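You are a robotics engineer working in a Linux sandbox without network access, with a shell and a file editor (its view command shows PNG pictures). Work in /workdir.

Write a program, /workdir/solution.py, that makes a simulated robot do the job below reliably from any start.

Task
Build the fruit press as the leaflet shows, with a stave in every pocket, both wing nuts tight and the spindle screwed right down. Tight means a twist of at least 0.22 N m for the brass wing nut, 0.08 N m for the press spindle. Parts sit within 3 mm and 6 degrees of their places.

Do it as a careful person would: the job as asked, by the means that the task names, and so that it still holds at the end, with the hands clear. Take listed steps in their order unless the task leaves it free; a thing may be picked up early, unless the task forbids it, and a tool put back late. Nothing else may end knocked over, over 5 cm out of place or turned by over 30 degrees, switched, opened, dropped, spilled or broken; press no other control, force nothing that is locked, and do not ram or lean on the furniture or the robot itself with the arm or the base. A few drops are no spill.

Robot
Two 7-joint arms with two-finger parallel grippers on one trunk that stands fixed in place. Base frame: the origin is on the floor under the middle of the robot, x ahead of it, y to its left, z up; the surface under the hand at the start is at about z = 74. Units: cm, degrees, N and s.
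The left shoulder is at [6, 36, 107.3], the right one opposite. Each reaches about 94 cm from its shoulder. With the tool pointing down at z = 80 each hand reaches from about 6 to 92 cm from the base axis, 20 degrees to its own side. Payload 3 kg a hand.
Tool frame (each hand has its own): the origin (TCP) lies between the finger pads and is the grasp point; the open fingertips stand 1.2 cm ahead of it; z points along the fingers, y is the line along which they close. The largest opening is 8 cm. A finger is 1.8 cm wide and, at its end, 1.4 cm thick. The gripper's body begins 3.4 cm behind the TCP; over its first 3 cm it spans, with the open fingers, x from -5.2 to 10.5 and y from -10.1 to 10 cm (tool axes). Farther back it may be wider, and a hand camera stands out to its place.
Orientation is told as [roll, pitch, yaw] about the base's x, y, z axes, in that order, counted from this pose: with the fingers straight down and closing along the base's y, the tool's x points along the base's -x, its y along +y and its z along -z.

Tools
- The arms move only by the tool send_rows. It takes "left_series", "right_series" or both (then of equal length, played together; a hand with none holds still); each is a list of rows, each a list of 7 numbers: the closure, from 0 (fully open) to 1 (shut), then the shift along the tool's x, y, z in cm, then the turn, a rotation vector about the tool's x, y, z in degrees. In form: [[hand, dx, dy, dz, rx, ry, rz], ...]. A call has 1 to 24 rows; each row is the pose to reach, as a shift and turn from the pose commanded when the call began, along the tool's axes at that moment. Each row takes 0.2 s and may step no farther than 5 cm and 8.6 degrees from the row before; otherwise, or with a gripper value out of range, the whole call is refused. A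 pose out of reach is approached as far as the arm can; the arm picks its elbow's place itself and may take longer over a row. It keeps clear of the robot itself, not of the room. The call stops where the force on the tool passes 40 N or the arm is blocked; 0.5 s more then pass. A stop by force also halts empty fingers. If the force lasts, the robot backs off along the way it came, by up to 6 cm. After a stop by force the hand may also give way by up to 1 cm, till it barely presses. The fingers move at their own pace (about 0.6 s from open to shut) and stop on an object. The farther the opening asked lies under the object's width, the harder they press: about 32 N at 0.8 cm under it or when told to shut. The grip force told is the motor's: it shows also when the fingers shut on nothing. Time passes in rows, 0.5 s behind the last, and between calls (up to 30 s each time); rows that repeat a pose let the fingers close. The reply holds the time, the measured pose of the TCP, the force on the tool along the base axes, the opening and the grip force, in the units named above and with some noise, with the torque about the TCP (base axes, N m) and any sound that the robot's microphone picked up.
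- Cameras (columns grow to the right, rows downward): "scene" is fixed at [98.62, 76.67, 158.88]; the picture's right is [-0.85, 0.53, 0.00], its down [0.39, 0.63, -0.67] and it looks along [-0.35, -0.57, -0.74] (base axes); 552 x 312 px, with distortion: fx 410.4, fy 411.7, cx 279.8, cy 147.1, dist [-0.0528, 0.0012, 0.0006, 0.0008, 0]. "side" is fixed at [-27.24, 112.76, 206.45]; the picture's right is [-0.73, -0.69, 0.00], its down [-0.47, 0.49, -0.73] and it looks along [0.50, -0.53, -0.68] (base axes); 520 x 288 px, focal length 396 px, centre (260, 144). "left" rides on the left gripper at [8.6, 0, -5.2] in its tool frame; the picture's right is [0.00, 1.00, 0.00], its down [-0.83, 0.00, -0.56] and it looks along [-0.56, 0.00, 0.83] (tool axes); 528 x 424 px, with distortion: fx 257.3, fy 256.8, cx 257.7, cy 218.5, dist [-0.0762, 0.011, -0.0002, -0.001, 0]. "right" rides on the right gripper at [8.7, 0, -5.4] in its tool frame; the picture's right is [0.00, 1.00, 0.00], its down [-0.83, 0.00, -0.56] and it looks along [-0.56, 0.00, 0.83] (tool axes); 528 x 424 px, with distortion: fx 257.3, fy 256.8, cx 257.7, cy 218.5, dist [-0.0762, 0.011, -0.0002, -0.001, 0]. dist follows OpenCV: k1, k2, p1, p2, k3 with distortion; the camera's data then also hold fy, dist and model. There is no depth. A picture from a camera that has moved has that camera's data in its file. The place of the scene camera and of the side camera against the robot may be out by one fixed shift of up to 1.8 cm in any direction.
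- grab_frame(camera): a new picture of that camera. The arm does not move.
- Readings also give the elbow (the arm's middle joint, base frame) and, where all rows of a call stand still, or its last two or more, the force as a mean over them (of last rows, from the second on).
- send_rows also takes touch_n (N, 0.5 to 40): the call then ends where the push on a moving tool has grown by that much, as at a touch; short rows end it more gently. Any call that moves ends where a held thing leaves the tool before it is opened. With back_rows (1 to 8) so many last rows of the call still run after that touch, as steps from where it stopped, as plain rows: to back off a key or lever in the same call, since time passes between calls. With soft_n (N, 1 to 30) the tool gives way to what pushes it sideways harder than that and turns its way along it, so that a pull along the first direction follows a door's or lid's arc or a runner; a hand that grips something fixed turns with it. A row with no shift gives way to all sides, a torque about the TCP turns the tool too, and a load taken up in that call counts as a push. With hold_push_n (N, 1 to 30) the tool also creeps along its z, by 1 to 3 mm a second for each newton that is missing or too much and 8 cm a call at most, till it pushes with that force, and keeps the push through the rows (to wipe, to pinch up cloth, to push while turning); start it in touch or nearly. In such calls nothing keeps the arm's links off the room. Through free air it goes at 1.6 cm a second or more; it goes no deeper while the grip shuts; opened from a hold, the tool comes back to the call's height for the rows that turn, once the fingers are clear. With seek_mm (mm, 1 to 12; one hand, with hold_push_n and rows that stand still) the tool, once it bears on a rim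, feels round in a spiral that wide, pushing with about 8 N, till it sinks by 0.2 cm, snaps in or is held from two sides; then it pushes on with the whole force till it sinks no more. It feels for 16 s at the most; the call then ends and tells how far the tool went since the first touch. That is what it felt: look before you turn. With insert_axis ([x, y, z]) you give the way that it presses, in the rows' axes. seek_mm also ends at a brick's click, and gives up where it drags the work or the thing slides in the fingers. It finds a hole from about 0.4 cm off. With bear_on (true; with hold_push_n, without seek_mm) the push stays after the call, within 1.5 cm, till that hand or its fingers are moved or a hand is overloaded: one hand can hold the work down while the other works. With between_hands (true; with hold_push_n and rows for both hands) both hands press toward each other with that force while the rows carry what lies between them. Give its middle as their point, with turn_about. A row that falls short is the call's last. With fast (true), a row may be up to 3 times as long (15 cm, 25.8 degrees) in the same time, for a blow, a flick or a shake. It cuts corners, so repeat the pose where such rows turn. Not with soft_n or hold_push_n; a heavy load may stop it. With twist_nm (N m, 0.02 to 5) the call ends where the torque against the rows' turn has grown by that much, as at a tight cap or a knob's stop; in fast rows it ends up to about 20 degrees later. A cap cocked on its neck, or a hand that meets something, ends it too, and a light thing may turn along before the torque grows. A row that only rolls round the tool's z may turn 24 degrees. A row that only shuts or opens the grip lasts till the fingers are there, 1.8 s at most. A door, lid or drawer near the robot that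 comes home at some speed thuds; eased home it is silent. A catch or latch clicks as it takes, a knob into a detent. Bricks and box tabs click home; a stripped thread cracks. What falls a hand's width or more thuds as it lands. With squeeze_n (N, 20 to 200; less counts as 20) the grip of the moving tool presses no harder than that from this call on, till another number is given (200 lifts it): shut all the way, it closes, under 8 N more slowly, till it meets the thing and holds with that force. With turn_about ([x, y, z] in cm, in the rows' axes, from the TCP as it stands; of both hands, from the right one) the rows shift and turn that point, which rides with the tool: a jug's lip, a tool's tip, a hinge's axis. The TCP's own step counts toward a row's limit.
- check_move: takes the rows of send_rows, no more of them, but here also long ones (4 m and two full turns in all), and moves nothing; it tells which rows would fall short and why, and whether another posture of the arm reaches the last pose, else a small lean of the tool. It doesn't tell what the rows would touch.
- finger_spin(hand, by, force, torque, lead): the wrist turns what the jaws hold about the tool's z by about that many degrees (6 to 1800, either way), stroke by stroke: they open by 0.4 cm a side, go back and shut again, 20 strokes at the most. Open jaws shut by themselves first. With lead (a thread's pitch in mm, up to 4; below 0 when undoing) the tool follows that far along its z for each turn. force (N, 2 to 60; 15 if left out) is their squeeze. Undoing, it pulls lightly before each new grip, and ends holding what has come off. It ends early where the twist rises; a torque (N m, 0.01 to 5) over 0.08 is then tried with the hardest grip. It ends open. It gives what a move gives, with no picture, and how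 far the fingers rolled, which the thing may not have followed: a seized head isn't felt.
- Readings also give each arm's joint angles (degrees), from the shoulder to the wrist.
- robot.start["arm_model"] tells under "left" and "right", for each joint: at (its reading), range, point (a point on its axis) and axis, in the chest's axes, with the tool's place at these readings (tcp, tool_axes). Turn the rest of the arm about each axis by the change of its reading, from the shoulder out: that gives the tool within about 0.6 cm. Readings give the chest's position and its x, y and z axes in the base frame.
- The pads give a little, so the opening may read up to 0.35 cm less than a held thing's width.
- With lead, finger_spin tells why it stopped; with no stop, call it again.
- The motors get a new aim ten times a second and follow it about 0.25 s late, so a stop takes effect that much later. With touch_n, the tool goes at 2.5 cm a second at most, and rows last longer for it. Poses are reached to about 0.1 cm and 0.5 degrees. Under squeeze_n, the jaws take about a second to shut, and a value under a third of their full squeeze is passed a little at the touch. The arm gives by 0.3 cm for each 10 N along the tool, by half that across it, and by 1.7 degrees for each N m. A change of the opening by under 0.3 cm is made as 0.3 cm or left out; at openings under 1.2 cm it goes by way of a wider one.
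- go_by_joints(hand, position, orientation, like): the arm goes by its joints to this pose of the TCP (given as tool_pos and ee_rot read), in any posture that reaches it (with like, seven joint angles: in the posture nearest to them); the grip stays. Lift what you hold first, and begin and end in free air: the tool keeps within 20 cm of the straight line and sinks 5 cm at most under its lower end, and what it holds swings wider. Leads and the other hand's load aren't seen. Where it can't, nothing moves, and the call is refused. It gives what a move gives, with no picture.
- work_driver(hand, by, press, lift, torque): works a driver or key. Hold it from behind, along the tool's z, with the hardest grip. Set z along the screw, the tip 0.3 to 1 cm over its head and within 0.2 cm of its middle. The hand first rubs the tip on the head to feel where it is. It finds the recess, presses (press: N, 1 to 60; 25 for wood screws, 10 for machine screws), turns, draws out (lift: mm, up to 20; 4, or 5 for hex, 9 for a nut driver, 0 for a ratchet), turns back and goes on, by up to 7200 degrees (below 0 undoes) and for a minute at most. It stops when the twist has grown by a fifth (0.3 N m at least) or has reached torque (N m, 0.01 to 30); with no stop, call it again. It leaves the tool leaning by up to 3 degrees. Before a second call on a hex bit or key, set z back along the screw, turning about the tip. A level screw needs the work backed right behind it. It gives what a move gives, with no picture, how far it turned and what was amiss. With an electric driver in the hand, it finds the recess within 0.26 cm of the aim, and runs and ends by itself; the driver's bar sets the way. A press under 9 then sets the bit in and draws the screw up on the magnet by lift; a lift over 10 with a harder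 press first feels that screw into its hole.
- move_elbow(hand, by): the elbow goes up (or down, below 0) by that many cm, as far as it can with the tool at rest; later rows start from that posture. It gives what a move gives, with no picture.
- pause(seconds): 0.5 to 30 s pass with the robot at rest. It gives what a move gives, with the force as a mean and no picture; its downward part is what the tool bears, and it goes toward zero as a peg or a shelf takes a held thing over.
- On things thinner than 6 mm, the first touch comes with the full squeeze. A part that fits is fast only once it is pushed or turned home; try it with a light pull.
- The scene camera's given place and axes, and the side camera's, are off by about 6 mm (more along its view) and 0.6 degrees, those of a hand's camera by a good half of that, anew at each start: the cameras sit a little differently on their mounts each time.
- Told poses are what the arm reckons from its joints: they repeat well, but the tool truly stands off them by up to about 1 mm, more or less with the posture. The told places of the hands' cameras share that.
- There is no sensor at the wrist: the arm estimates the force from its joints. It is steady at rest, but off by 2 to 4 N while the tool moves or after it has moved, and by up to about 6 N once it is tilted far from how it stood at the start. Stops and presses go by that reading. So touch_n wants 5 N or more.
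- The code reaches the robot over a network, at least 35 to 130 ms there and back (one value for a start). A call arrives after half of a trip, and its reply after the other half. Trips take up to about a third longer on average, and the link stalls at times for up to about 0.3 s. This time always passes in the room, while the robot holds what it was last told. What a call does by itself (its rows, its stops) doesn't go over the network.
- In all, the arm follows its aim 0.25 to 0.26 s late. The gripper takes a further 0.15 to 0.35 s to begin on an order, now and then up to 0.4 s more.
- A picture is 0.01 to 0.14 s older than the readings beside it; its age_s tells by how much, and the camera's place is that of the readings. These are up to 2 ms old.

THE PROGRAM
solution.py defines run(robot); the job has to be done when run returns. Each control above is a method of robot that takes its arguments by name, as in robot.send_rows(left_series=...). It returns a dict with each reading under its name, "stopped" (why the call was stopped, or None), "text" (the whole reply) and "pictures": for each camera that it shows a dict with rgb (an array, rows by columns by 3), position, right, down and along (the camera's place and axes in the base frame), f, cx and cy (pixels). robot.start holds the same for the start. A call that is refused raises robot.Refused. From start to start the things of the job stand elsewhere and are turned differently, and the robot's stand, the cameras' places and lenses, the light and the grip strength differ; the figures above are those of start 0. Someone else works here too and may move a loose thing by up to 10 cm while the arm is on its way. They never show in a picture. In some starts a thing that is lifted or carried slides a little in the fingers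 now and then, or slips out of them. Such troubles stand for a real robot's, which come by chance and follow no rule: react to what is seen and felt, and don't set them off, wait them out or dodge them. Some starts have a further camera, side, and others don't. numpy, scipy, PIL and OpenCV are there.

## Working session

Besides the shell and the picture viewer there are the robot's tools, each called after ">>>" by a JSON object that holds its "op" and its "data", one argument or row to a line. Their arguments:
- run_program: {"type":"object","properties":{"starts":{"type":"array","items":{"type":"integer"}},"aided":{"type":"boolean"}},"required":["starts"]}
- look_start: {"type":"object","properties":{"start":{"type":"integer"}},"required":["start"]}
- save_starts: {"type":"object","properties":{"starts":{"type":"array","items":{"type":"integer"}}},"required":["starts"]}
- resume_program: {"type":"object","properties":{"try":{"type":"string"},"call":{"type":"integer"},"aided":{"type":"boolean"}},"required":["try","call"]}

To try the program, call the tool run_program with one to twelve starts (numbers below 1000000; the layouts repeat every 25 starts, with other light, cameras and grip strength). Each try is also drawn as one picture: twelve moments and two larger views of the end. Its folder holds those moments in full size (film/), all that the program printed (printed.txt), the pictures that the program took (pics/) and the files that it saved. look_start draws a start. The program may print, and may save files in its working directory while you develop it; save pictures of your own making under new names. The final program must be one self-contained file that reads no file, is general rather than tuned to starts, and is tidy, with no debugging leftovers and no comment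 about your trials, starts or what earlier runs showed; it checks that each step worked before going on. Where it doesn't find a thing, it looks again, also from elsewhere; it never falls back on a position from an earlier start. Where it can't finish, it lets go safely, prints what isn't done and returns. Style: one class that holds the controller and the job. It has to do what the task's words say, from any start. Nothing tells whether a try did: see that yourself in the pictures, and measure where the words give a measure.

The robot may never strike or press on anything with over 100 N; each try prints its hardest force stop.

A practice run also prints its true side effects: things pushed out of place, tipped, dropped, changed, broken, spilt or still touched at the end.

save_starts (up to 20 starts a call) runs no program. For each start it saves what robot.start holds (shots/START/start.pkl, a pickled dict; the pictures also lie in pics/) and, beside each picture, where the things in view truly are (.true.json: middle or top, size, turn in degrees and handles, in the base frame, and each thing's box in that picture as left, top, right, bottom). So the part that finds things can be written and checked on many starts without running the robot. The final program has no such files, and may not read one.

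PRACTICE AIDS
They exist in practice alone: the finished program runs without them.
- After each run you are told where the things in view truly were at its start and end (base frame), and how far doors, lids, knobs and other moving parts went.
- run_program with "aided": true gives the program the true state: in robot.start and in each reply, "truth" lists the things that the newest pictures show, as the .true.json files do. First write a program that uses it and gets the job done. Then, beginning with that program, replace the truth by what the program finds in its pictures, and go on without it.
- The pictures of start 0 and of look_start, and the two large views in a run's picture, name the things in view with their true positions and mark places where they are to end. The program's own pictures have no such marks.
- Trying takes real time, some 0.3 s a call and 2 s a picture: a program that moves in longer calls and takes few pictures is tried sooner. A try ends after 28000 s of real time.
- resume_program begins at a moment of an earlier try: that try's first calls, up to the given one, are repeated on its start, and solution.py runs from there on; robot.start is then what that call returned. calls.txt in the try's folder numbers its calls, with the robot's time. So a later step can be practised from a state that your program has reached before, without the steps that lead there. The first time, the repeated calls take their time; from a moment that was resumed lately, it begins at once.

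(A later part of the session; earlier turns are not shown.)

```bash
cd /workdir && cat src/1_*.py src/2_*.py
```

```text
"""Builds the fruit press: pan, drain plate, twelve staves, hoop, pressure plate, beam, wing nuts, spindle.

Lengths are in cm and angles in degrees. A pose is a 4 x 4 matrix. A part's frame has its origin
in the middle of its underside and z up, as it sits in the finished press.
"""
import functools
import math
from types import SimpleNamespace

import cv2
import numpy as np
from scipy.ndimage import gaussian_filter, gaussian_filter1d, map_coordinates, median_filter
from scipy.spatial.transform import Rotation

TABLE = 74.0
UP = np.array([0.0, 0.0, 1.0])
TOOL_DOWN = np.diag([-1.0, 1.0, -1.0])


# ---------------------------------------------------------------- poses

def rotation(vector):
    return Rotation.from_rotvec(vector, degrees=True).as_matrix()


def rotvec(matrix):
    return Rotation.from_matrix(matrix[:3, :3]).as_rotvec(degrees=True)


def frame(position=(0, 0, 0), axes=None):
    pose = np.eye(4)
    pose[:3, 3] = position
    if axes is not None:
        pose[:3, :3] = axes
    return pose


def upright(x=0.0, y=0.0, z=0.0, yaw=0.0):
    return frame((x, y, z), rotation(UP * yaw))


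def tool_at(position, yaw, pitch=0.0):
    """Tool pose; the pitch leans it about the closing line, and above 0 it raises the camera."""
    return frame(position, rotation(UP * yaw) @ rotation((0, pitch, 0)) @ TOOL_DOWN)


def raised(pose, height):
    return frame(UP * height) @ pose


def inverse(pose):
    return frame(-pose[:3, 3] @ pose[:3, :3], pose[:3, :3].T)


def transform(pose, points):
    return np.asarray(points, float) @ pose[:3, :3].T + pose[:3, 3]


def nudged(pose, step, axes=np.eye(3)):
    """The pose shifted by step[:3] and turned about its own origin by step[3:6], along the given axes."""
    return frame(pose[:3, 3] + axes @ step[:3], rotation(axes @ step[3:6]) @ pose[:3, :3])


def between(start, end, share):
    return nudged(start, share * np.r_[end[:3, 3] - start[:3, 3], rotvec(end @ inverse(start))])


def unit(vector):
    return vector / np.linalg.norm(vector)


def heading(angle):
    return np.array([math.cos(math.radians(angle)), math.sin(math.radians(angle)), 0.0])


def bearing(vector):
    return math.degrees(math.atan2(vector[1], vector[0]))


def yaw_of(pose):
    return bearing(pose[:3, 1]) - 90


def lean_of(pose):
    return math.degrees(math.acos(min(1.0, abs(pose[2, 2]))))


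def wrapped(angle, period=360):
    return (angle + period / 2) % period - period / 2


def apart(pose, other):
    return float(np.linalg.norm(pose[:2, 3] - other[:2, 3]))


# ---------------------------------------------------------------- the parts

POST, POST_SHOULDER, POST_TIP = 11.0, 13.2, 15.4
PAN_FLOOR, PAN_RIM, POCKET_RADIUS = 3.0, 4.6, 5.25
STAVE, RACK_FLOOR, RACK_TOP = 9.0, 0.5, 2.3
DRAIN_TOP, PLATE_TOP, HOOP_TOP, BEAM_TOP, BUSH_TOP = 2.6, 5.35, 1.7, 1.4, 2.4
NUT_TOP, BLOCK_TOP = 1.12, 4.87
THREAD_START, THREAD_DEPTH, HUB_BOTTOM, HANDLE, SPINDLE_TOP, HUB_RADIUS = 2.0, 3.1, 4.3, 6.3, 7.0, 1.2
HOOP_LIP, NUT_GRIP, SPINDLE_GRIP = 1.4, 1.45, 6.5
POCKETS = [upright(*POCKET_RADIUS * heading(15 + 30 * k)[:2], PAN_FLOOR, 105 + 30 * k) for k in range(12)]
SLOTS = [upright(5.4 * (i - 1.5), 5.0 * (j - 1), RACK_FLOOR) for j in range(3) for i in range(4)]
SPINDLE_LYING = frame((0, HANDLE, HUB_RADIUS), rotation((90, 0, 0)))
STAVE_FLIPS = [upright(z=STAVE / 2) @ frame(axes=rotation(turn)) @ upright(z=-STAVE / 2) for turn in np.vstack([np.zeros(3), 180 * np.eye(3)])]
# The eight ways in which a stave lies along x with its middle over the origin, and how wide it is then.
STAVE_LYING = [(frame(UP * half, rotation((0, end, 0)) @ rotation(UP * (roll + turn))) @ upright(z=-STAVE / 2), width)
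               for roll, half, width in ((90, 0.45, 2.2), (0, 1.1, 0.9)) for turn in (0, 180) for end in (90, -90)]

# How deep a threaded part goes before its thread meets, its height when home, its pitch, how far the fingers must rise to pass
# over it, and the twist (N m) to leave it with.
THREADS = {"nut": SimpleNamespace(depth=0.8, home=POST_SHOULDER + BEAM_TOP, pitch=0.125, rise=0.0, twist=0.42),
           "spindle": SimpleNamespace(depth=THREAD_DEPTH, home=POST_SHOULDER + BUSH_TOP - HUB_BOTTOM, pitch=0.175, rise=2.4, twist=0.2)}

# Where each part is set down in the pan's frame, in the leaflet's order; threaded parts are screwed on from there.
SEATS = {name: [pose @ upright(yaw=yaw) for yaw in range(0, 360, period)] for name, (pose, period) in {
    "drain": (upright(z=PAN_FLOOR), 15),
    **{f"stave {k + 1}": (POCKETS[(k + 6) % 12], 180) for k in range(12)},
    "hoop": (upright(z=PAN_FLOOR + STAVE - HOOP_LIP, yaw=90), 180),
    "plate": (upright(z=PAN_FLOOR + DRAIN_TOP), 15),
    "beam": (upright(z=POST_SHOULDER), 180),
    "first nut": (upright(POST, 0, POST_TIP - 0.05), 30),
    "second nut": (upright(-POST, 0, POST_TIP - 0.05), 30),
    "spindle": (upright(z=POST_SHOULDER + BUSH_TOP - THREAD_DEPTH), 30),
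}.items()}


# An edge is a row of nine numbers: a point, its tangent, and the normal along which the colour fades.

def line(start, end, normal, count, trim=0.2):
    start, end = np.array(start, float), np.array(end, float)
    points = start + np.linspace(trim, 1 - trim, count)[:, None] * (end - start)
    return np.c_[points, np.tile(unit(end - start), (count, 1)), np.tile(normal, (count, 1))]


def circle(radius, z, sign, count, x=0.0):
    outward = np.array([heading(360 * (k + 0.5) / count) for k in range(count)])
    return np.c_[outward * radius + (x, 0, z), np.cross(UP, outward), outward * sign]


def rectangle(dx, dy, z, sign, count_x, count_y, x=0.0):
    sides = [line((x - dx, s * dy, z), (x + dx, s * dy, z), (0, s * sign, 0), count_x, 0.6 / max(count_x, 1)) for s in (1, -1)]
    ends = [line((x + s * dx, -dy, z), (x + s * dx, dy, z), (s * sign, 0, 0), count_y, 0.6 / count_y) for s in (1, -1)]
    return np.vstack(sides + ends)


def placed(pose, edges):
    return np.c_[transform(pose, edges[:, :3]), edges[:, 3:6] @ pose[:3, :3].T, edges[:, 6:] @ pose[:3, :3].T]


def corners(dx, dy, z):
    return [(sx * dx, sy * dy, z) for sx in (1, -1) for sy in (1, -1)]


def outline(vertices, eye, spacing=0.45, shortest=0.5):
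    """The silhouette of a convex body as it is seen from the eye."""
    vertices = np.array(vertices, float)
    middle = vertices.mean(0)
    local = (vertices - eye) @ np.linalg.svd((middle - eye)[None])[2].T
    ring = vertices[cv2.convexHull(np.float32(local[:, 1:] / local[:, :1]), returnPoints=False).ravel()]
    edges = []
    for start, end in zip(ring, np.roll(ring, 1, 0)):
        normal, length = np.cross(end - start, start - eye), np.linalg.norm(end - start)
        if length > shortest:
            count = max(2, round(length / spacing))
            edges.append(line(start, end, unit(normal) * np.sign(normal @ (start - middle)), count, 0.6 / count))
    return np.vstack(edges)


WING = [(0.75, 0.2), (1.4, 0.55), (1.7, 1.1), (1.7, 2.04), (1.25, 2.04), (0.75, NUT_TOP)]
HANDLE_CORNERS = corners(3.9, 0.4, HANDLE - 0.6) + corners(3.9, 0.6, HANDLE - 0.4) + corners(3.9, 0.6, HANDLE + 0.4) + corners(3.9, 0.4, HANDLE + 0.6)
STAVE_CORNERS = corners(0.95, 0.3, 0) + corners(1.1, 0.45, 0.25) + corners(1.1, 0.45, STAVE - 0.25) + corners(0.95, 0.3, STAVE)


def flanks(radius, bottom, top, eye, count):
    """The two straight sides of an upright cylinder as it is seen from the eye."""
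    spread = math.degrees(math.acos(min(1.0, radius / max(np.linalg.norm(eye[:2]), 1e-6))))
    sides = [heading(bearing(eye) + s * spread) for s in (1, -1)]
    return np.vstack([line(radius * n + UP * bottom, radius * n + UP * top, n, count, 0.1) for n in sides])


def end_arc(radius, z, sign, eye, count):
    """The part of an upright cylinder's upper or lower end that is turned to the eye."""
    edges = circle(radius, z, 1, count)
    edges = edges[((eye - edges[:, :3]) * edges[:, 6:]).sum(1) > 0.3 * np.linalg.norm(eye[:2])]
    edges[:, 6:] = sign * UP
    return edges


def unhidden(edges, eye, low, high):
    """Those of the edges that a box does not hide from the eye."""
    shares = (np.array([low, high])[:, None] - eye) / (edges[:, :3] - eye + 1e-9)
    enters, leaves = shares.min(0).max(1), shares.max(0).min(1)
    return edges[(enters > leaves) | (enters > 0.999)]


def facing(edges, eye, sign=1):
    return edges[sign * ((eye - edges[:, :3]) * edges[:, 6:]).sum(1) > 0]


def resting(kind, pose):
    """How a part comes to rest on the bare table when it is let go at a pose."""
    ways = {"stave": [lying for lying, _ in STAVE_LYING], "spindle": [SPINDLE_LYING, np.eye(4)]}.get(kind, [np.eye(4)])
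    way = max(ways, key=lambda way: way[2, :3] @ pose[2, :3])
    turned = pose @ inverse(way)
    return upright(*transform(turned, transform(way, SOLIDS[kind].mean(0)) * UP)[:2], TABLE, yaw_of(turned)) @ way


def pan_edges(empty):
    """The sharp edges of the pan's rim and of the pockets that are still empty."""
    z = PAN_RIM - PAN_FLOOR
    pocket = np.vstack([rectangle(1.12, 0.47, z, -1, 4, 2)] + [line((-1.1, y, z), (1.1, y, z), (0, y, 0), 3) for y in (0.81, -0.86)])
    return np.vstack([placed(POCKETS[k], pocket) for k in empty] + [circle(7.18, PAN_RIM - 0.41, -1, 48)])


def rack_edges(eye, staves):
    """The rack's outline, the staves that stand in it at those poses, and its empty slots."""
    outlines = [placed(pose, outline(STAVE_CORNERS, transform(inverse(pose), eye))) for pose in staves]
    slots = [placed(slot, rectangle(1.2, 0.55, RACK_TOP - RACK_FLOOR, -1, 5, 3)) for slot in SLOTS if all(apart(slot, pose) > 1 for pose in staves)]
    return edges_of("rack", eye) + [(edges[edges[:, 2] > RACK_TOP + 0.5], "yellow") for edges in outlines] + [(edges, "R") for edges in slots]


def post_edges(eye, bare):
    """The sides of the posts and, while they are bare, their shoulders and studs."""
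    def post(eye):
        top = [facing(circle(0.89, POST_SHOULDER, 1, 16), eye), flanks(0.385, POST_SHOULDER + 0.8, POST_TIP - 0.3, eye, 3),
               facing(circle(0.3, POST_TIP, 1, 8), eye, -1)]
        return np.vstack([flanks(0.89, 5, POST_SHOULDER - 0.4, eye, 10)] + top * bare)
    return np.vstack([placed(upright(x), post(eye - (x, 0, 0))) for x in (POST, -POST)])


def edges_of(kind, eye):
    """The edges that a part shows to an eye in its own frame, with the colour channel that shows each set."""
    if kind == "pan":
        rim, arms = circle(7.58, PAN_RIM - 0.45, 1, 72), rectangle(12.7, 1.85, 2.5, 1, 30, 5)
        return [(facing(np.vstack([rim[abs(rim[:, 1]) > 2.2], arms[abs(arms[:, 0]) > 8.3]]), eye, -1), "red")]
    if kind == "drain":
        return [(circle(4.35, 0.4, 1, 48), "any"), (facing(circle(1.78, DRAIN_TOP - 0.1, 1, 32), eye), "any")]
    if kind == "plate":
        far = facing(circle(4.52, 1.28, 1, 60), eye, -1)
        far = far[abs(far[:, :3] @ heading(bearing(eye) + 90)) > 2.2]
        return [(np.vstack([far, facing(circle(4.52, 0.08, 1, 60), eye)]), "yellow"), (circle(1.18, PLATE_TOP - 0.05, 1, 20), "any")]
    if kind == "hoop":
        outer = np.vstack([facing(circle(6.35, HOOP_TOP, 1, 72), eye, -1), facing(circle(6.35, 0, 1, 72), eye)])
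        lip = facing(circle(4.88, HOOP_LIP, -1, 60), eye)
        inner = np.vstack([facing(circle(4.88, HOOP_TOP, -1, 60), eye, -1), lip[((eye - lip[:, :3]) * lip[:, 6:]).sum(1) < 0.6 * (eye[2] - HOOP_LIP)]])
        lugs = np.vstack([outline(np.add(corners(1, 0.97, 0.3) + corners(1, 0.97, HOOP_TOP), (x, 0, 0)), eye, 0.25) for x in (7.25, -7.25)])
        return [(np.vstack([outer[abs(outer[:, 1]) > 1.5], inner, lugs[abs(lugs[:, 0]) > 7]]), "red")]
    if kind == "beam":
        far, near = facing(rectangle(12.6, 1.6, BEAM_TOP, 1, 36, 5), eye, -1), facing(rectangle(12.6, 1.6, 0, 1, 36, 5), eye)
        return [(np.vstack([far[abs(far[:, 0]) > 3], near]), "red"),
                (np.vstack([circle(0.46, BEAM_TOP, -1, 8, x) for x in (POST, -POST)]), "R"),
                (np.vstack([circle(1.5, BUSH_TOP, 1, 28), circle(0.88, BUSH_TOP, -1, 16)]), "any")]
    if kind == "nut":
        body = np.vstack([facing(circle(0.87, 0, 1, 24), eye), facing(circle(0.74, NUT_TOP, 1, 24), eye, -1)])
        wings = np.vstack([outline([(s * x, y, z) for x, z in WING for y in (0.19, -0.19)], eye, 0.25, 0.3) for s in (1, -1)])
        return [(circle(0.42, NUT_TOP, -1, 14), "R"), (np.vstack([body[abs(body[:, 1]) > 0.4], wings[abs(wings[:, 0]) > 0.95]]), "yellow")]
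    if kind == "block":
        return [(rectangle(0.8, 0.8, BLOCK_TOP, -1, 5, 5), "R"), (rectangle(3.2, 3.2, BLOCK_TOP, 1, 8, 8), "any")]
    if kind == "stave":
        return [(outline(STAVE_CORNERS, eye), "wood")]
    if kind == "held stave":
        return [(outline(STAVE_CORNERS, eye), "all")] + edges_of("stave tip", eye)
    if kind == "stave tip":
        edges = outline(STAVE_CORNERS, eye, 0.06)
        return [(edges[(edges[:, 2] < 0.3) & (abs(edges[:, 4]) > 0.9)], "all")]
    if kind == "rack":
        return [(outline(corners(10.35, 6.55, 0) + corners(10.35, 6.55, RACK_TOP), eye, 0.25), "dark")]
    if kind == "spindle":
        handle, bar = outline(HANDLE_CORNERS, eye, 0.3), ((-4, -0.7, HANDLE - 0.6), (4, 0.7, HANDLE + 0.6))
        handle = handle[abs(handle[:, 0]) > 1.5]
        if eye[2] - SPINDLE_TOP > 0.9 * np.linalg.norm(eye[:2]):
            return [(handle, "any"), (circle(1.18, SPINDLE_TOP - 0.08, 1, 30), "grey")]
        ends = [end_arc(HUB_RADIUS, HUB_BOTTOM, -1, eye, 24), end_arc(HUB_RADIUS, SPINDLE_TOP, 1, eye, 24)]
        sides = [flanks(HUB_RADIUS, HUB_BOTTOM, HANDLE - 0.6, eye, 5), flanks(0.52, 0.2, THREAD_START, eye, 6), end_arc(0.42, 0, -1, eye, 16)]
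        return [(handle, "dark"), (unhidden(np.vstack(ends), eye, *bar), "grey"), (unhidden(np.vstack(sides), eye, *bar), "any")]
    raise KeyError(kind)


def shape_of(kind, pose=np.eye(4)):
    """A function that gives the edges of a part at a pose for any eye."""
    return lambda eye: [(placed(pose, edges), name) for edges, name in edges_of(kind, transform(inverse(pose), eye))]


def pattern_of(kind, x, y):
    """A part from above as layers: height over the table, colour class, where that is and where it is not."""
    r, ax, ay = np.hypot(x, y), abs(x), abs(y)
    if kind == "pan":
        arms, spout = (ax > 8) & (ax < 12.5) & (ay < 1.6), (ax < 0.9) & (y > 7.8) & (y < 9.8)
        return [(4.2, "red", r < 7.3, (r > 8.6) & (r < 10) & (ay > 3) & (ax > 2)),
                (2.6, "red", arms, (ax > 9.5) & (ax < 12.5) & (ay > 2.6) & (ay < 4)),
                (3.8, "red", spout, spout[::-1, ::-1])]
    if kind == "hoop":
        lugs = (ax > 6.8) & (ax < 8.2) & (ay < 0.9)
        return [(1.4, "red", (r > 4.9) & (r < 6.3), (r < 3.8) | (r > 7.3) & (r < 8.3) & (ay > 2)),
                (1.4, "red", lugs, (ax > 7.2) & (ax < 8.4) & (ay > 1.7) & (ay < 3))]
    if kind == "beam":
        return [(1.3, "red", (ax > 2) & (ax < 12.3) & (ay < 1.4), (ax < 15) & (ay < 3.6) & ((ax > 13.3) | (ay > 2.5))),
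                (2.5, "yellow", (r > 0.9) & (r < 1.5), (r > 2.3) & (r < 3.3))]
    if kind == "plate":
        return [(1.3, "yellow", (r > 2) & (r < 4.4), (r > 5.4) & (r < 6.4))]
    if kind == "drain":
        return [(0.4, "steel", (r > 1.8) & (r < 4.3), (r > 5) & (r < 6.2))]
    if kind == "nut":
        return [(1.5, "yellow", (r < 0.8) | (ax < 1.7) & (ay < 0.3), (r < 3.4) & ((r > 2.5) | (ay > 1.4)))]
    if kind == "block":
        square = np.maximum(ax, ay)
        return [(BLOCK_TOP, "warm", (square > 1.2) & (square < 3.1), (square > 4.6) & (square < 5.6)),
                (BLOCK_TOP, "hole", square < 0.7, (square > 1.2) & (square < 2.4))]
    if kind == "rack":
        tops = (abs(wrapped(x - 2.7, 5.4)) < 1.1) & (abs(wrapped(y, 5.0)) < 0.45) & (ax < 10) & (ay < 7)
        return [(RACK_TOP, "warm", (ax < 10.2) & (ay < 6.4), (ax < 12.6) & (ay < 8.8) & ((ax > 11.2) | (ay > 7.4))),
                (RACK_FLOOR + STAVE, "yellow", tops, (ax < 13) & (ay < 9) & ~tops)]
    if kind == "leaflet":
        return [(0.5, "steel", (x > 0.5) & (x < 2) & (ay < 20.5), (x > -3) & (x < -1) & (ay < 20.5) | (x > 0) & (x < 2) & (ay > 22) & (ay < 25))]
    handle = (ax > 1.4) & (ax < 3.8) & (ay < 0.55)
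    if kind == "lying spindle":
        return [(1.4, "black", handle, (ax < 0.9) & (y > -0.5) & (y < 2) | (ax > 1.9) & (ax < 3.8) & (y > 1.4) & (y < 2.6)),
                (1.4, "steel", (ax < 0.9) & (y > -0.5) & (y < 2) | (ax < 0.5) & (y > 2) & (y < 6.3),
                 (ax > 1.8) & (ax < 3) & (y > -0.5) & (y < 6.3))]
    if kind == "standing spindle":
        return [(SPINDLE_TOP, "black", handle, (r < 1) | (ax < 3.8) & (ay > 1.5) & (ay < 2.5)),
                (SPINDLE_TOP, "steel", r < 1.1, (r > 1.7) & (r < 2.7))]
    raise KeyError(kind)


ROOM = {"beam": 1, "hoop": 4, "rack": 5, "plate": 3, "block": 2.5, "drain": 3.5, "nut": 0.7, "lying spindle": 0.1}
COLOURS = {"drain": "steel", "stave": "wood", "hoop": "red", "plate": "yellow", "beam": "red", "nut": "yellow", "spindle": "steel"}
SYMMETRY = {"pan": 360, "hoop": 180, "beam": 180, "plate": 0, "drain": 0, "nut": 180, "block": 90, "rack": 180,
            "lying spindle": 360, "standing spindle": 180}


def box_points(low, high, spacing=0.18):
    grid = np.stack(np.meshgrid(*[np.linspace(a, b, math.ceil((b - a) / spacing) + 1) for a, b in zip(low, high)]), -1).reshape(-1, 3)
    return grid[(np.isclose(grid, low) | np.isclose(grid, high)).any(1)]


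def tube_points(inner, outer, bottom, top, x=0.0, spacing=0.18):
    def ring(radius, z):
        angles = np.linspace(0, 2 * np.pi, math.ceil(2 * np.pi * radius / spacing) + 2)
        return np.c_[x + radius * np.cos(angles), radius * np.sin(angles), np.full(len(angles), z)]
    return np.vstack([ring(r, z) for r in np.linspace(inner, outer, math.ceil((outer - inner) / spacing) + 1) for z in (bottom, top)]
                     + [ring(outer, z) for z in np.arange(bottom, top, spacing)])


SOLIDS = {name: np.vstack(pieces) for name, pieces in {
    "pan": [tube_points(4.45, 7.6, 0, PAN_RIM), tube_points(0, 4.45, 0, PAN_FLOOR), box_points((-1, 7, 2), (1, 10.1, 4)),
            box_points((-12.8, -1.9, 0), (12.8, 1.9, 2.6))]
    + [tube_points(0, r, 2.6, top, x) for x in (POST, -POST) for r, top in ((0.9, POST_SHOULDER), (0.4, POST_TIP))],
    "drain": [tube_points(0, 4.35, 0, 0.4), tube_points(0, 1.8, 0, DRAIN_TOP)],
    "plate": [tube_points(0, 4.55, 0, 1.4), tube_points(0, 1.2, 0, PLATE_TOP)],
    "hoop": [tube_points(4.85, 6.4, 0, HOOP_TOP)] + [box_points((x - 1, -1, 0), (x + 1, 1, HOOP_TOP)) for x in (7.35, -7.35)],
    "beam": [box_points((-12.5, -1.6, 0), (12.5, 1.6, BEAM_TOP)), tube_points(0, 1.5, 0, BUSH_TOP)],
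    "nut": [tube_points(0, 0.87, 0, NUT_TOP), box_points((-1.72, -0.2, 0.5), (1.72, 0.2, 2.05))],
    "block": [box_points((-3.2, -3.2, 0), (3.2, 3.2, BLOCK_TOP))],
    "rack": [box_points((-10.4, -6.6, 0), (10.4, 6.6, RACK_TOP))],
    "stave": [box_points((-1.1, -0.45, 0), (1.1, 0.45, STAVE))],
    "spindle": [tube_points(0, 0.62, 0, HUB_BOTTOM), tube_points(0, HUB_RADIUS, HUB_BOTTOM, SPINDLE_TOP),
                box_points((-3.9, -0.6, HANDLE - 0.6), (3.9, 0.6, HANDLE + 0.6))],
    "leaflet": [np.array([(x, y, min(1.8 * x, 28)) for x in np.arange(0, 18, 0.18) for y in np.arange(-21.5, 21.5, 0.18)])],
}.items()}
```

```bash
cd /workdir && cat src/3_*.py src/4_*.py
```

```text
# ---------------------------------------------------------------- pictures

CAMERA = np.array([8.6, 0.0, -5.2])
CAMERA_AXIS = np.array([-0.56, 0.0, 0.83])
CELL = 0.25


def finger_boxes(gap):
    """The fingers in the tool frame, as pairs of corners; the one at -y is the mirror image."""
    return [((-0.9, gap / 2, back), (0.9, gap / 2 + thickness, ahead))
            for back, ahead, thickness in ((-0.8, 1.2, 1.5), (-2.1, -0.8, 2.2), (-3.4, -2.1, 2.9))]


def make_view(picture, lens, tool, gap):
    """A hand camera's picture; the lens holds what has been learnt about that camera."""
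    u, _, vt = np.linalg.svd(np.array([picture["right"], picture["down"], picture["along"]], float).T)
    view = SimpleNamespace(rgb=picture["rgb"].astype(np.float32), lens=lens, tool=tool, cache={},
                           told=frame(transform(tool, lens.place), u @ vt),
                           focal=np.array([picture["f"], picture.get("fy", picture["f"])]),
                           centre=np.array([picture["cx"], picture["cy"]]),
                           distortion=np.array(picture.get("dist", np.zeros(5)), float))
    view.open = np.ones(view.rgb.shape[:2], np.uint8)
    view.open[:3] = view.open[-28:] = view.open[:, :3] = view.open[:, -3:] = 0
    for low, high in finger_boxes(gap):
        for side in (1, -1):
            corners = [(x, side * y, z) for x in (low[0], high[0]) for y in (low[1], high[1]) for z in (low[2], high[2])]
            hull = cv2.convexHull(project(view, transform(tool, corners)).astype(np.int32))
            cv2.fillConvexPoly(view.open, hull, 0)
            cv2.polylines(view.open, [hull], True, 0, 7)
    return view


def camera_pose(view, mount=None):
    mount = view.lens.mount if mount is None else mount
    return view.told @ frame(mount[:3], rotation(mount[3:6]))


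def project(view, points, mount=None):
    camera = camera_pose(view, mount)
    local = (points - camera[:3, 3]) @ camera[:3, :3]
    x, y = np.moveaxis(np.clip(local[..., :2] / np.maximum(local[..., 2:], 0.5), -2, 2), -1, 0)
    k1, k2, p1, p2, k3 = view.distortion
    r2 = x * x + y * y
    radial = 1 + r2 * (k1 + r2 * (k2 + r2 * k3))
    bent = np.stack([x * radial + 2 * p1 * x * y + p2 * (r2 + 2 * x * x),
                     y * radial + 2 * p2 * x * y + p1 * (r2 + 2 * y * y)], -1)
    return bent * view.focal + view.centre


def sample(image, pixels, method=cv2.INTER_LINEAR):
    pixels = pixels.astype(np.float32)
    return cv2.remap(image, pixels[..., 0], pixels[..., 1], method, borderMode=cv2.BORDER_REPLICATE)


def in_sight(view, pixels):
    u, v = np.moveaxis(np.rint(pixels).astype(int), -1, 0)
    return view.open[v.clip(0, view.open.shape[0] - 1), u.clip(0, view.open.shape[1] - 1)] > 0


def channel(view, name):
    """A picture's brightness in one mix of colours, or in several, for finding edges."""
    if name not in view.cache:
        wood = (-1, 3, -2)
        weights = {"R": (1, 0, 0), "red": (0.8, -1.1, 0), "yellow": (0.3, 0.7, -1), "wood": wood, "grey": (0.4, 0.3, 0.3),
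                   "any": (0.4, 0.3, 0.3), "dark": (-0.4, -0.3, -0.3), "all": np.c_[np.eye(3), wood]}
        view.cache[name] = view.rgb @ np.float32(weights[name])
    return view.cache[name]


def hues(view):
    logs = np.log(cv2.GaussianBlur(view.rgb, (0, 0), 0.6) + 8)
    return np.dstack([logs[..., 0] - logs[..., 1], logs[..., 1] - logs[..., 2]]), logs.mean(2)


def colour_class(view, name):
    """How much each pixel belongs to a class of colours, from 0 to 1."""
    if "classes" not in view.cache:
        def ramp(value, width):
            return np.clip(value / width, 0, 1).astype(np.float32)
        hue, light = hues(view)
        a, b = np.moveaxis(hue - view.lens.table_hue, -1, 0)
        around = median_filter(cv2.resize(light, None, fx=0.125, fy=0.125, interpolation=cv2.INTER_AREA), 11)
        contrast = light - cv2.resize(around, light.shape[::-1])
        red, plain = ramp(a - b - 0.12, 0.25), 1 - ramp(abs(a + b) - 0.22, 0.15)
        view.cache["classes"] = {
            "red": red, "yellow": ramp(b - 0.22, 0.2) * ramp(b - a, 0.12), "warm": ramp(a + b - 0.22, 0.2) * (1 - red),
            "wood": ramp(b - 0.15, 0.12) * ramp(b - a, 0.08),
            "steel": ramp(contrast - 0.02, 0.2) * plain, "black": ramp(-contrast - 0.2, 0.4) * plain,
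            "hole": ramp(cv2.GaussianBlur(light, (0, 0), 6) - light - 0.1, 0.4)}
    return view.cache["classes"][name]


def plan_view(views, xs, ys, height, name, cover=None):
    """One class of colours on a level plane, merged from all pictures in which the cover does not hide it."""
    points = np.stack([*np.meshgrid(xs, ys, indexing="ij"), np.full((len(xs), len(ys)), TABLE + height)], -1)
    total, weights = 0, 1e-12
    for view in views:
        pixels = project(view, points)
        weight = in_sight(view, pixels) / ((points - view.told[:3, 3]) ** 2).sum(-1) ** 2
        weight *= unobstructed(view, points, cover)
        total, weights = total + weight * sample(colour_class(view, name), pixels), weights + weight
    return (total / weights).astype(np.float32)


def detect(views, kind, region, count=1, allowed=None, yaws=None, cover=None):
    """The best matches (score, pose) of a part on the table, within the region (x0, x1, y0, y1) and where allowed."""
    size = {"pan": 13.5, "beam": 15.5, "rack": 16, "hoop": 9, "leaflet": 25}.get(kind, 7)
    xs, ys = (np.arange(low - size, high + size, CELL) for low, high in (region[:2], region[2:]))
    half = round(size / CELL)
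    u, v = np.meshgrid(*[np.arange(-half, half + 1) * CELL] * 2, indexing="ij")
    planes = [plan_view(views, xs, ys, height, name, cover) for height, name, _, _ in pattern_of(kind, u, v)]
    best, best_yaw = -np.inf, 0
    for yaw in np.arange(0, max(SYMMETRY[kind], 1), 4 if size > 10 else 7.5) if yaws is None else yaws:
        c, s = heading(yaw)[:2]
        layers = pattern_of(kind, c * u + s * v, c * v - s * u)
        score = sum(cv2.matchTemplate(plane, (inside / inside.sum() - outside / outside.sum()).astype(np.float32), cv2.TM_CCORR)
                    for plane, (_, _, inside, outside) in zip(planes, layers)) / len(layers)
        best_yaw, best = np.where(score > best, yaw, best_yaw), np.maximum(best, score)
    xs, ys, matches = xs[half:-half], ys[half:-half], []
    if allowed is not None:
        best[~allowed(np.stack(np.meshgrid(xs, ys, indexing="ij"), -1))] = -np.inf
    for _ in range(count):
        i, j = np.unravel_index(best.argmax(), best.shape)
        matches.append((float(best[i, j]), upright(xs[i], ys[j], TABLE, best_yaw[i, j])))
        best[np.hypot(xs[:, None] - xs[i], ys - ys[j]) < 3] = -np.inf
    return matches


def carve(views, name, region, cover, alike, cell):
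    """Points in the space over the region, and how surely each holds something of a class of colours.

    Two pictures must show the colour there, other than on the things that are alike, and none may show another.
    """
    points = np.stack(np.meshgrid(np.arange(*region[:2], cell), np.arange(*region[2:], cell), TABLE + np.arange(cell / 2, 14, cell), indexing="ij"), -1)
    support = veto = 0
    for view in views:
        pixels = project(view, points)
        colour = sample(colour_class(view, name), pixels.reshape(len(pixels), -1, 2)).reshape(points.shape[:3])
        shown = in_sight(view, pixels) & unobstructed(view, points, cover, 1.0)
        support, veto = support + shown * colour * unobstructed(view, points, alike, -100), veto + shown * (1 - colour)
    return points, np.clip(support - 1, 0, 1) * np.clip(1.2 - 1.5 * veto, 0, 1)


def detect_staves(views, region, cover, alike, count=3, cell=0.5):
    """The best matches (score, pose) of a stave that lies, leans or stands anywhere in the region; its roll is left open."""
    points, solid = carve(views, "wood", region, cover, alike, cell)
    solid = gaussian_filter(solid, 1.0, mode="constant")
    ways = np.array([rotation(UP * yaw) @ rotation((0, lean, 0)) for lean in range(0, 91, 10)
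                     for yaw in np.arange(0, 360, 10 / max(heading(lean)[1], 0.03))])
    matches = []
    while len(matches) < count and solid.max() > 0.1:
        middles = np.argwhere(solid > 0.5 * solid.max())
        middles = middles[::math.ceil(len(middles) / 500)]
        steps = np.linspace(-0.45, 0.45, 9)[:, None, None] * STAVE / cell * ways[:, :, 2]
        scores = map_coordinates(solid, np.moveaxis(middles[:, None, None] + steps, -1, 0), order=1).mean(1)
        k, way = np.unravel_index(scores.argmax(), scores.shape)
        pose = frame(points[tuple(middles[k])], ways[way]) @ upright(z=-STAVE / 2)
        matches.append((float(scores[k, way]), pose))
        local = transform(inverse(pose), points)
        solid[(np.hypot(local[..., 0], local[..., 1]) < 2) & (abs(local[..., 2] - STAVE / 2) < 6)] = 0
    return matches


def find_edges(view, edges, name, reach, mount):
    """Looks along each edge's normal for the nearest strong step: its pixel, the normal, whether there is one.

    In several colours at once, for the outline of a plain body, it takes the first strong step on the way out.
    """
    pixels = project(view, edges[:, :3], mount)
    along = project(view, edges[:, :3] + 0.02 * edges[:, 3:6], mount) - pixels
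    along /= np.linalg.norm(along, axis=1)[:, None] + 1e-9
    normal = np.c_[-along[:, 1], along[:, 0]]
    normal *= np.where(((project(view, edges[:, :3] + 0.02 * edges[:, 6:], mount) - pixels) * normal).sum(1) < 0, -1, 1)[:, None]
    steps = np.arange(-reach - 2, reach + 2.01, 0.25)
    track = pixels[:, None] + steps[:, None] * normal[:, None]
    profile = sum(sample(channel(view, name), track + k * along[:, None], cv2.INTER_CUBIC) for k in (-1, 0, 1)) / 3
    slope = -4 * gaussian_filter1d(profile, 2.0, axis=1, order=1)
    if name in ("any", "all"):
        slope = abs(slope) if name == "any" else np.sqrt((slope ** 2).mean(2))
    peak = (slope >= np.roll(slope, 1, 1)) & (slope >= np.roll(slope, -1, 1)) & (abs(steps) <= reach)
    if name == "all":
        peak &= slope > np.maximum(0.3 * (slope * peak).max(1, keepdims=True), 3.5)
        peak &= peak.cumsum(1) == 1
    row, at = np.arange(len(edges)), np.where(peak, slope * np.exp(-0.5 * (steps / reach) ** 2), -1).argmax(1).clip(1, len(steps) - 2)
    before, top, after = slope[row, at - 1], slope[row, at], slope[row, at + 1]
    offset = steps[at] + 0.125 * (before - after) / np.minimum(before - 2 * top + after, -1e-6)
    return pixels + offset[:, None] * normal, normal, peak[row, at] & (top > 2.0)


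def depth_map(view, points):
    """How far the nearest of the points is in each patch of 4 x 4 pixels and its neighbours."""
    depth = np.full((view.rgb.shape[0] // 4 + 2, view.rgb.shape[1] // 4 + 2), 999, np.float32)
    ahead = (points - view.told[:3, 3]) @ view.told[:3, 2] > 2
    np.minimum.at(depth, patches(view, points[ahead]), np.linalg.norm(points[ahead] - view.told[:3, 3], axis=1))
    return cv2.erode(depth, np.ones((3, 3)))


def unobstructed(view, points, cover, margin=0.0):
    """Which of the points lie in front of the cover's, or by less than the margin behind them."""
    nearest = np.inf if cover is None else depth_map(view, cover)[patches(view, points)]
    return np.linalg.norm(points - view.told[:3, 3], axis=-1) < nearest + margin


def patches(view, points):
    u, v = np.moveaxis(project(view, points) // 4, -1, 0).astype(int) + 1
    return v.clip(0, view.rgb.shape[0] // 4 + 1), u.clip(0, view.rgb.shape[1] // 4 + 1)


def fit(views, shape, pose, spread, reaches=(4, 3, 2, 1.5), axes=np.eye(3), cover=None, mount_spread=None):
    """Fits a pose to the edges in the views; returns it, the share of its edges that were found, and the mount.

    shape(eye) gives the edges, spread how far each of the six freedoms (along the axes) is likely to be off,
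    cover the points of things that may hide it. With mount_spread the camera's mount is fitted as well.
    """
    sigma = np.r_[spread, [] if mount_spread is None else mount_spread]
    free = np.flatnonzero(sigma)
    state = np.r_[np.zeros(6), [] if mount_spread is None else views[0].lens.mount]
    depths = [None if cover is None else depth_map(view, cover) for view in views]

    def mount_of(values):
        return None if mount_spread is None else values[6:]

    def misses(values):
        moved = nudged(pose, values, axes)
        return np.concatenate([((project(view, transform(moved, points), mount_of(values)) - pixels) * normals).sum(1)
                               for view, points, pixels, normals in found])

    for reach in reaches:
        now, found, expected = nudged(pose, state, axes), [], 0
        for view, depth in zip(views, depths):
            eye = camera_pose(view, mount_of(state))[:3, 3]
            for local, name in shape(transform(inverse(now), eye)):
                edges = placed(now, local)
                shown = in_sight(view, project(view, edges[:, :3], mount_of(state)))
                if depth is not None:
                    shown &= np.linalg.norm(edges[:, :3] - view.told[:3, 3], axis=1) < depth[patches(view, edges[:, :3])] + 1.8
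                if shown.any():
                    pixels, normals, good = find_edges(view, edges[shown], name, reach, mount_of(state))
                    found.append((view, local[shown][good, :3], pixels[good], normals[good]))
                    expected += shown.sum()
        if sum(len(points) for _, points, _, _ in found) < 8:
            return pose, 0.0, mount_of(state)
        for _ in range(3):
            miss = misses(state)
            slopes = np.stack([(misses(state + 1e-4 * np.eye(len(state))[k]) - miss) / 1e-4 for k in free], 1)
            weight, stiffness = 1 / (1 + (4 * miss / reach) ** 2), (0.35 / sigma[free]) ** 2
            state[free] -= np.linalg.solve(slopes.T @ (slopes * weight[:, None]) + np.diag(stiffness),
                                           slopes.T @ (miss * weight) + stiffness * state[free])
    return nudged(pose, state, axes), float((abs(misses(state)) < 0.6 * reaches[-1]).sum() / expected), mount_of(state)


def colour_share(views, kind, pose, cover):
    """How much of a part's colour the pictures show where it would be seen at a pose."""
    points, values = transform(pose, SOLIDS[kind][::3]), []
    for view in views:
        pixels = project(view, points)
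        shown = in_sight(view, pixels) & unobstructed(view, points, cover, 0.5)
        values += list(sample(colour_class(view, COLOURS[kind]), pixels[None])[0][shown])
    return np.mean(values) if len(values) > 20 else 0.0


def table_front(views):
    """The x of the table's near edge, before which the tiled floor shows."""
    xs = np.arange(25, 75, CELL)
    floor = np.median(plan_view(views, xs, np.arange(-35, 35, 1.0), 0, "warm"), axis=1) > 0.4
    return xs[np.cumsum(np.where(floor, 1.0, -1.0) * (np.cumsum(floor) > 0)).argmax()]


def table_side(views, front, start):
    """The y of the table's side that lies outward of the start, less a margin; the start if that side doesn't show."""
    ys = start + np.sign(start) * np.arange(0, 30, 0.5)
    floor = np.median(plan_view(views, np.arange(front + 2, 95), ys, 0, "warm"), axis=0) > 0.4
    return ys[max(0, floor.argmax() - 6)]


def table_hue(views):
    """The table's colour as a camera shows it."""
    points = np.array([(x, y, TABLE) for x in range(60, 85) for y in range(-55, 55, 2)])
    pixels = [project(view, points) for view in views]
    return np.median(np.vstack([sample(hues(view)[0], at[None])[0][in_sight(view, at)] for view, at in zip(views, pixels)]), axis=0)


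# ---------------------------------------------------------------- room for the hands

SHOULDERS = {"left": np.array([6.0, 36.0, 107.3]), "right": np.array([6.0, -36.0, 107.3])}
WRIST_MIDDLE, WRIST_RANGE = {"left": -45.0, "right": 45.0}, 152.0
WRIST_REACH, STROKE_END = 71.3, -110.0
MAP_CORNER, MAP_CELL, MAP_SHAPE = np.array([10.0, -95.0]), 0.2, (600, 950)
HAND = np.vstack([box_points((-2, -10.1, -5), (2, 10.1, -3.4), 0.55), box_points((-3.2, -10.1, -10), (3.2, 10.1, -5), 0.8),
                  box_points((-5.2, -3, -8), (-3.2, 3, -4.2), 0.7), box_points((3, -2.3, -9), (8.5, 2.3, -5), 0.7),
                  box_points((8.5, -2.3, -8), (10.6, 2.3, -4), 0.6), box_points((-4, -9.5, -16), (4, 9.5, -10), 0.8),
                  tube_points(4.8, 4.8, -26, -10, spacing=0.8)])


SEARCH = ((0, 0), (0, 0), (1, 0), (-1, 0), (0, 1), (0, -1), (1, 1), (-1, -1), (1, -1), (-1, 1), (2, 0), (-2, 0), (0, 2), (0, -2))


def cells(points):
    index = np.rint((points[..., :2] - MAP_CORNER) / MAP_CELL).astype(int)
    return index[..., 0].clip(0, MAP_SHAPE[0] - 1), index[..., 1].clip(0, MAP_SHAPE[1] - 1)


def terrain_of(things):
    """Maps of the table: the things' heights with a slim and with a wide margin, and the distance to the nearest."""
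    height = np.zeros(MAP_SHAPE, np.float32)
    for thing in things:
        points = transform(thing.pose, SOLIDS[thing.kind])
        np.maximum.at(height, cells(points), points[:, 2])
    slim, wide = (cv2.dilate(height, cv2.getStructuringElement(cv2.MORPH_ELLIPSE, (n, n))) for n in (3, 15))
    return SimpleNamespace(slim=np.maximum(slim, TABLE), wide=wide, costs={},
                           distance=cv2.distanceTransform(np.uint8(slim == 0), cv2.DIST_L2, 5) * MAP_CELL)


def wrist_of(hand, tool):
    """Where the wrist stands for a tool pose, and how far its last joint is from the middle of its range."""
    along = tool[:3, 2]
    flange = tool[:3, 3] - 20.7 * along
    outward = flange - SHOULDERS[hand]
    outward = unit(outward - along * (outward @ along))
    roll = math.degrees(math.atan2(np.cross(outward, tool[:3, 0]) @ along, -outward @ tool[:3, 0]))
    return flange - 8.8 * outward, wrapped(roll - WRIST_MIDDLE[hand])


def slack(hand, tool):
    """How much farther the arm could stretch at a tool pose; below 0 where it can't take the pose."""
    wrist, roll = wrist_of(hand, tool)
    stretch = np.linalg.norm(wrist - SHOULDERS[hand])
    return WRIST_REACH - stretch if abs(roll) < WRIST_RANGE and stretch > 24 else -99.0


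def within_reach(hand, tool):
    """The tool pose, drawn in towards the shoulder as far as the arm needs it to be."""
    stretch = wrist_of(hand, tool)[0] - SHOULDERS[hand]
    return frame(-stretch * (1, 1, 0) * max(0.0, 1 - WRIST_REACH / np.linalg.norm(stretch))) @ tool


@functools.cache
def hand_points(gap):
    finger = np.vstack([box_points(low, high, 0.45) for low, high in finger_boxes(gap)])
    return np.vstack([finger, finger * (1, -1, 1), HAND])


def arm_points(hand, tool, gap):
    """Points on the fingers, the hand and the underside of the wrist and forearm, which is less certain as the tool leans."""
    wrist = wrist_of(hand, tool)[0]
    forearm = unit(unit(SHOULDERS[hand] - wrist) + (0, SHOULDERS[hand][1] / 300, 0.36))
    along, across = (grid.reshape(-1, 1) for grid in np.meshgrid(np.arange(-4, 21.0), np.arange(-12, 13.0)))
    depth = 5.2 + np.linalg.norm(tool[:2, 2]) * abs(across) / 6 + np.minimum(along, 0) / 2
    underside = wrist + along * forearm + across * unit(np.cross(tool[:3, 2], forearm)) - depth * UP
    return np.vstack([transform(tool, hand_points(round(gap, 1))), underside])


def awkwardness(hand, tool, gap, terrain):
    """A cost for putting the hand there from above: high when stretched or close to things, infinite when it can't."""
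    key = hand, gap, np.rint(100 * tool).astype(np.int32).tobytes()
    if key not in terrain.costs:
        terrain.costs[key] = effort(hand, tool, gap, terrain)
    return terrain.costs[key]


def effort(hand, tool, gap, terrain):
    spare = slack(hand, tool)
    if spare < 0 or tool[2, 2] > -0.6:
        return math.inf
    points = arm_points(hand, tool, gap)
    at = cells(points)
    if (points[:, 2] - terrain.slim[at]).min() < 0.12:
        return math.inf
    near = (points[:, 2] - terrain.wide[at] < 0.6).sum()
    outward = tool[:3, 2] @ heading(bearing(tool[:3, 3] - SHOULDERS[hand])) if spare > 15 else 0.0
    across = -tool[1, 3] * np.sign(SHOULDERS[hand][1])
    return (0.25 * max(0.0, 4 - spare) + 0.4 * math.log1p(near) + 0.5 * (wrist_of(hand, tool)[1] / WRIST_RANGE) ** 2
            + 4 * max(0.0, outward - 0.45) + max(0.0, across - 5) / 8)


def fitting_grasps(kind):
    """The holds that a part can be put into the press with."""
    return [grasp for grasp in grasps_of(kind) if grasp.fits]


@functools.cache
def grasps_of(kind):
    """The ways to hold a part: the tool's pose in its frame, the width held, the opening to come with, a cost, and whether the
    part can be put into the press with it. A threaded part is put in with the tool along its axis, for the wrist to turn it."""
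    def leaning(position, yaws, pitches, width, opening, cost=0.0, fits=True, lying=np.eye(4)):
        return [SimpleNamespace(tool=inverse(lying) @ tool_at(position, yaw, pitch), width=width, opening=opening,
                                cost=cost + abs(pitch) / 15, fits=fits) for yaw in yaws for pitch in pitches]
    around, both = range(0, 360, 15), (0, 180)
    if kind == "pan":
        return leaning((0, 0, PAN_RIM + 0.05), range(15, 360, 30), (0, 10, 20, 30, -10, -20), 3.2, 3.2)
    if kind == "drain":
        fingertips = [grasp for yaw in around for grasp in leaning(0.9 * heading(yaw) + 2.75 * UP, (yaw,), (14, 18, 22, 26), 3.56, 5.6, 3, False)]
        return leaning((0, 0, 2.1), around, (0, 12, 22, 30, 36, -12), 3.56, 5.6) + fingertips
    if kind == "plate":
        return leaning((0, 0, 4.9), around, (0, 12, 22, 32, 42, 48, -12), 2.4, 4.8)
    if kind == "hoop":
        lugs = [grasp for x in (7.55, -7.55) for yaw in both
                for grasp in leaning((x, 0, 1.5), (yaw,), (0, 12, 22, 32, -12), 2.0, 3.8, 0.0 if (x > 0) == (yaw == 0) else 1.5)]
        return lugs + [grasp for angle in around if abs(wrapped(angle, 180)) >= 30
                       for grasp in leaning(5.62 * heading(angle) + 1.55 * UP, (angle + 90, angle - 90), (0, 15, 30), 1.55, 3.6, 1.0, False)]
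    if kind == "beam":
        return leaning((0, 0, 1.7), both, (0, 12, 22, 32, 42, -12), 3.2, 5.4)
    if kind == "stave":
        grasps = leaning((0, 0, STAVE - 0.3), both, (0,), 0.9, 3.4)
        for lying, width in STAVE_LYING:
            for x, pitch in ((3.4, 40), (3.5, 55), (3.7, 70), (3.9, 88), (3, 20), (3, 0), (0, 0), (0, -12), (0, 25)):
                for higher in (0, 0.25):
                    height = 0.14 + higher + heading(pitch) @ (1.2, 0.9, 0)
                    grasps += leaning((x, 0, height), (0,), (pitch,), width, width + 1.5, 4 * higher - pitch / 15, False, lying)
        return grasps
    if kind == "nut":
        return (leaning((0, 0, NUT_GRIP), both, (0,), 1.7, 3.2) + leaning((0, 0, NUT_GRIP), (20, -20, 160, 200), (0,), 1.7, 3.4, 0.8)
                + leaning((0, 0, 2.1), (90, -90), (0,), 3.4, 4.8, 1.5) + leaning((0, 0, 2.1), (90, -90), (15, 30, -15), 3.4, 4.8, 1.5, False))
    if kind == "spindle":
        grasps = leaning((0, 0, SPINDLE_GRIP), both, (0,), 2.4, 4.6) + leaning((0, 2.1, 1.63), (-90,), (40,), 2.4, 4.4, -2, False, SPINDLE_LYING)
        for y, width in ((1.7, 2.4), (3.3, 1.3)):
            for yaw, pitches in ((90, (0, 15, 30)), (-90, (0, -12))):
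                grasps += leaning((0, y, 1.62), (yaw,), pitches, width, width + 1.4, y / 2, False, SPINDLE_LYING)
        return grasps + [grasp for x in (2.7, -2.7) for grasp in leaning((x, 0, 1.62), both, (0,), 1.2, 2.6, 2.5, False, SPINDLE_LYING)]
    raise KeyError(kind)
```

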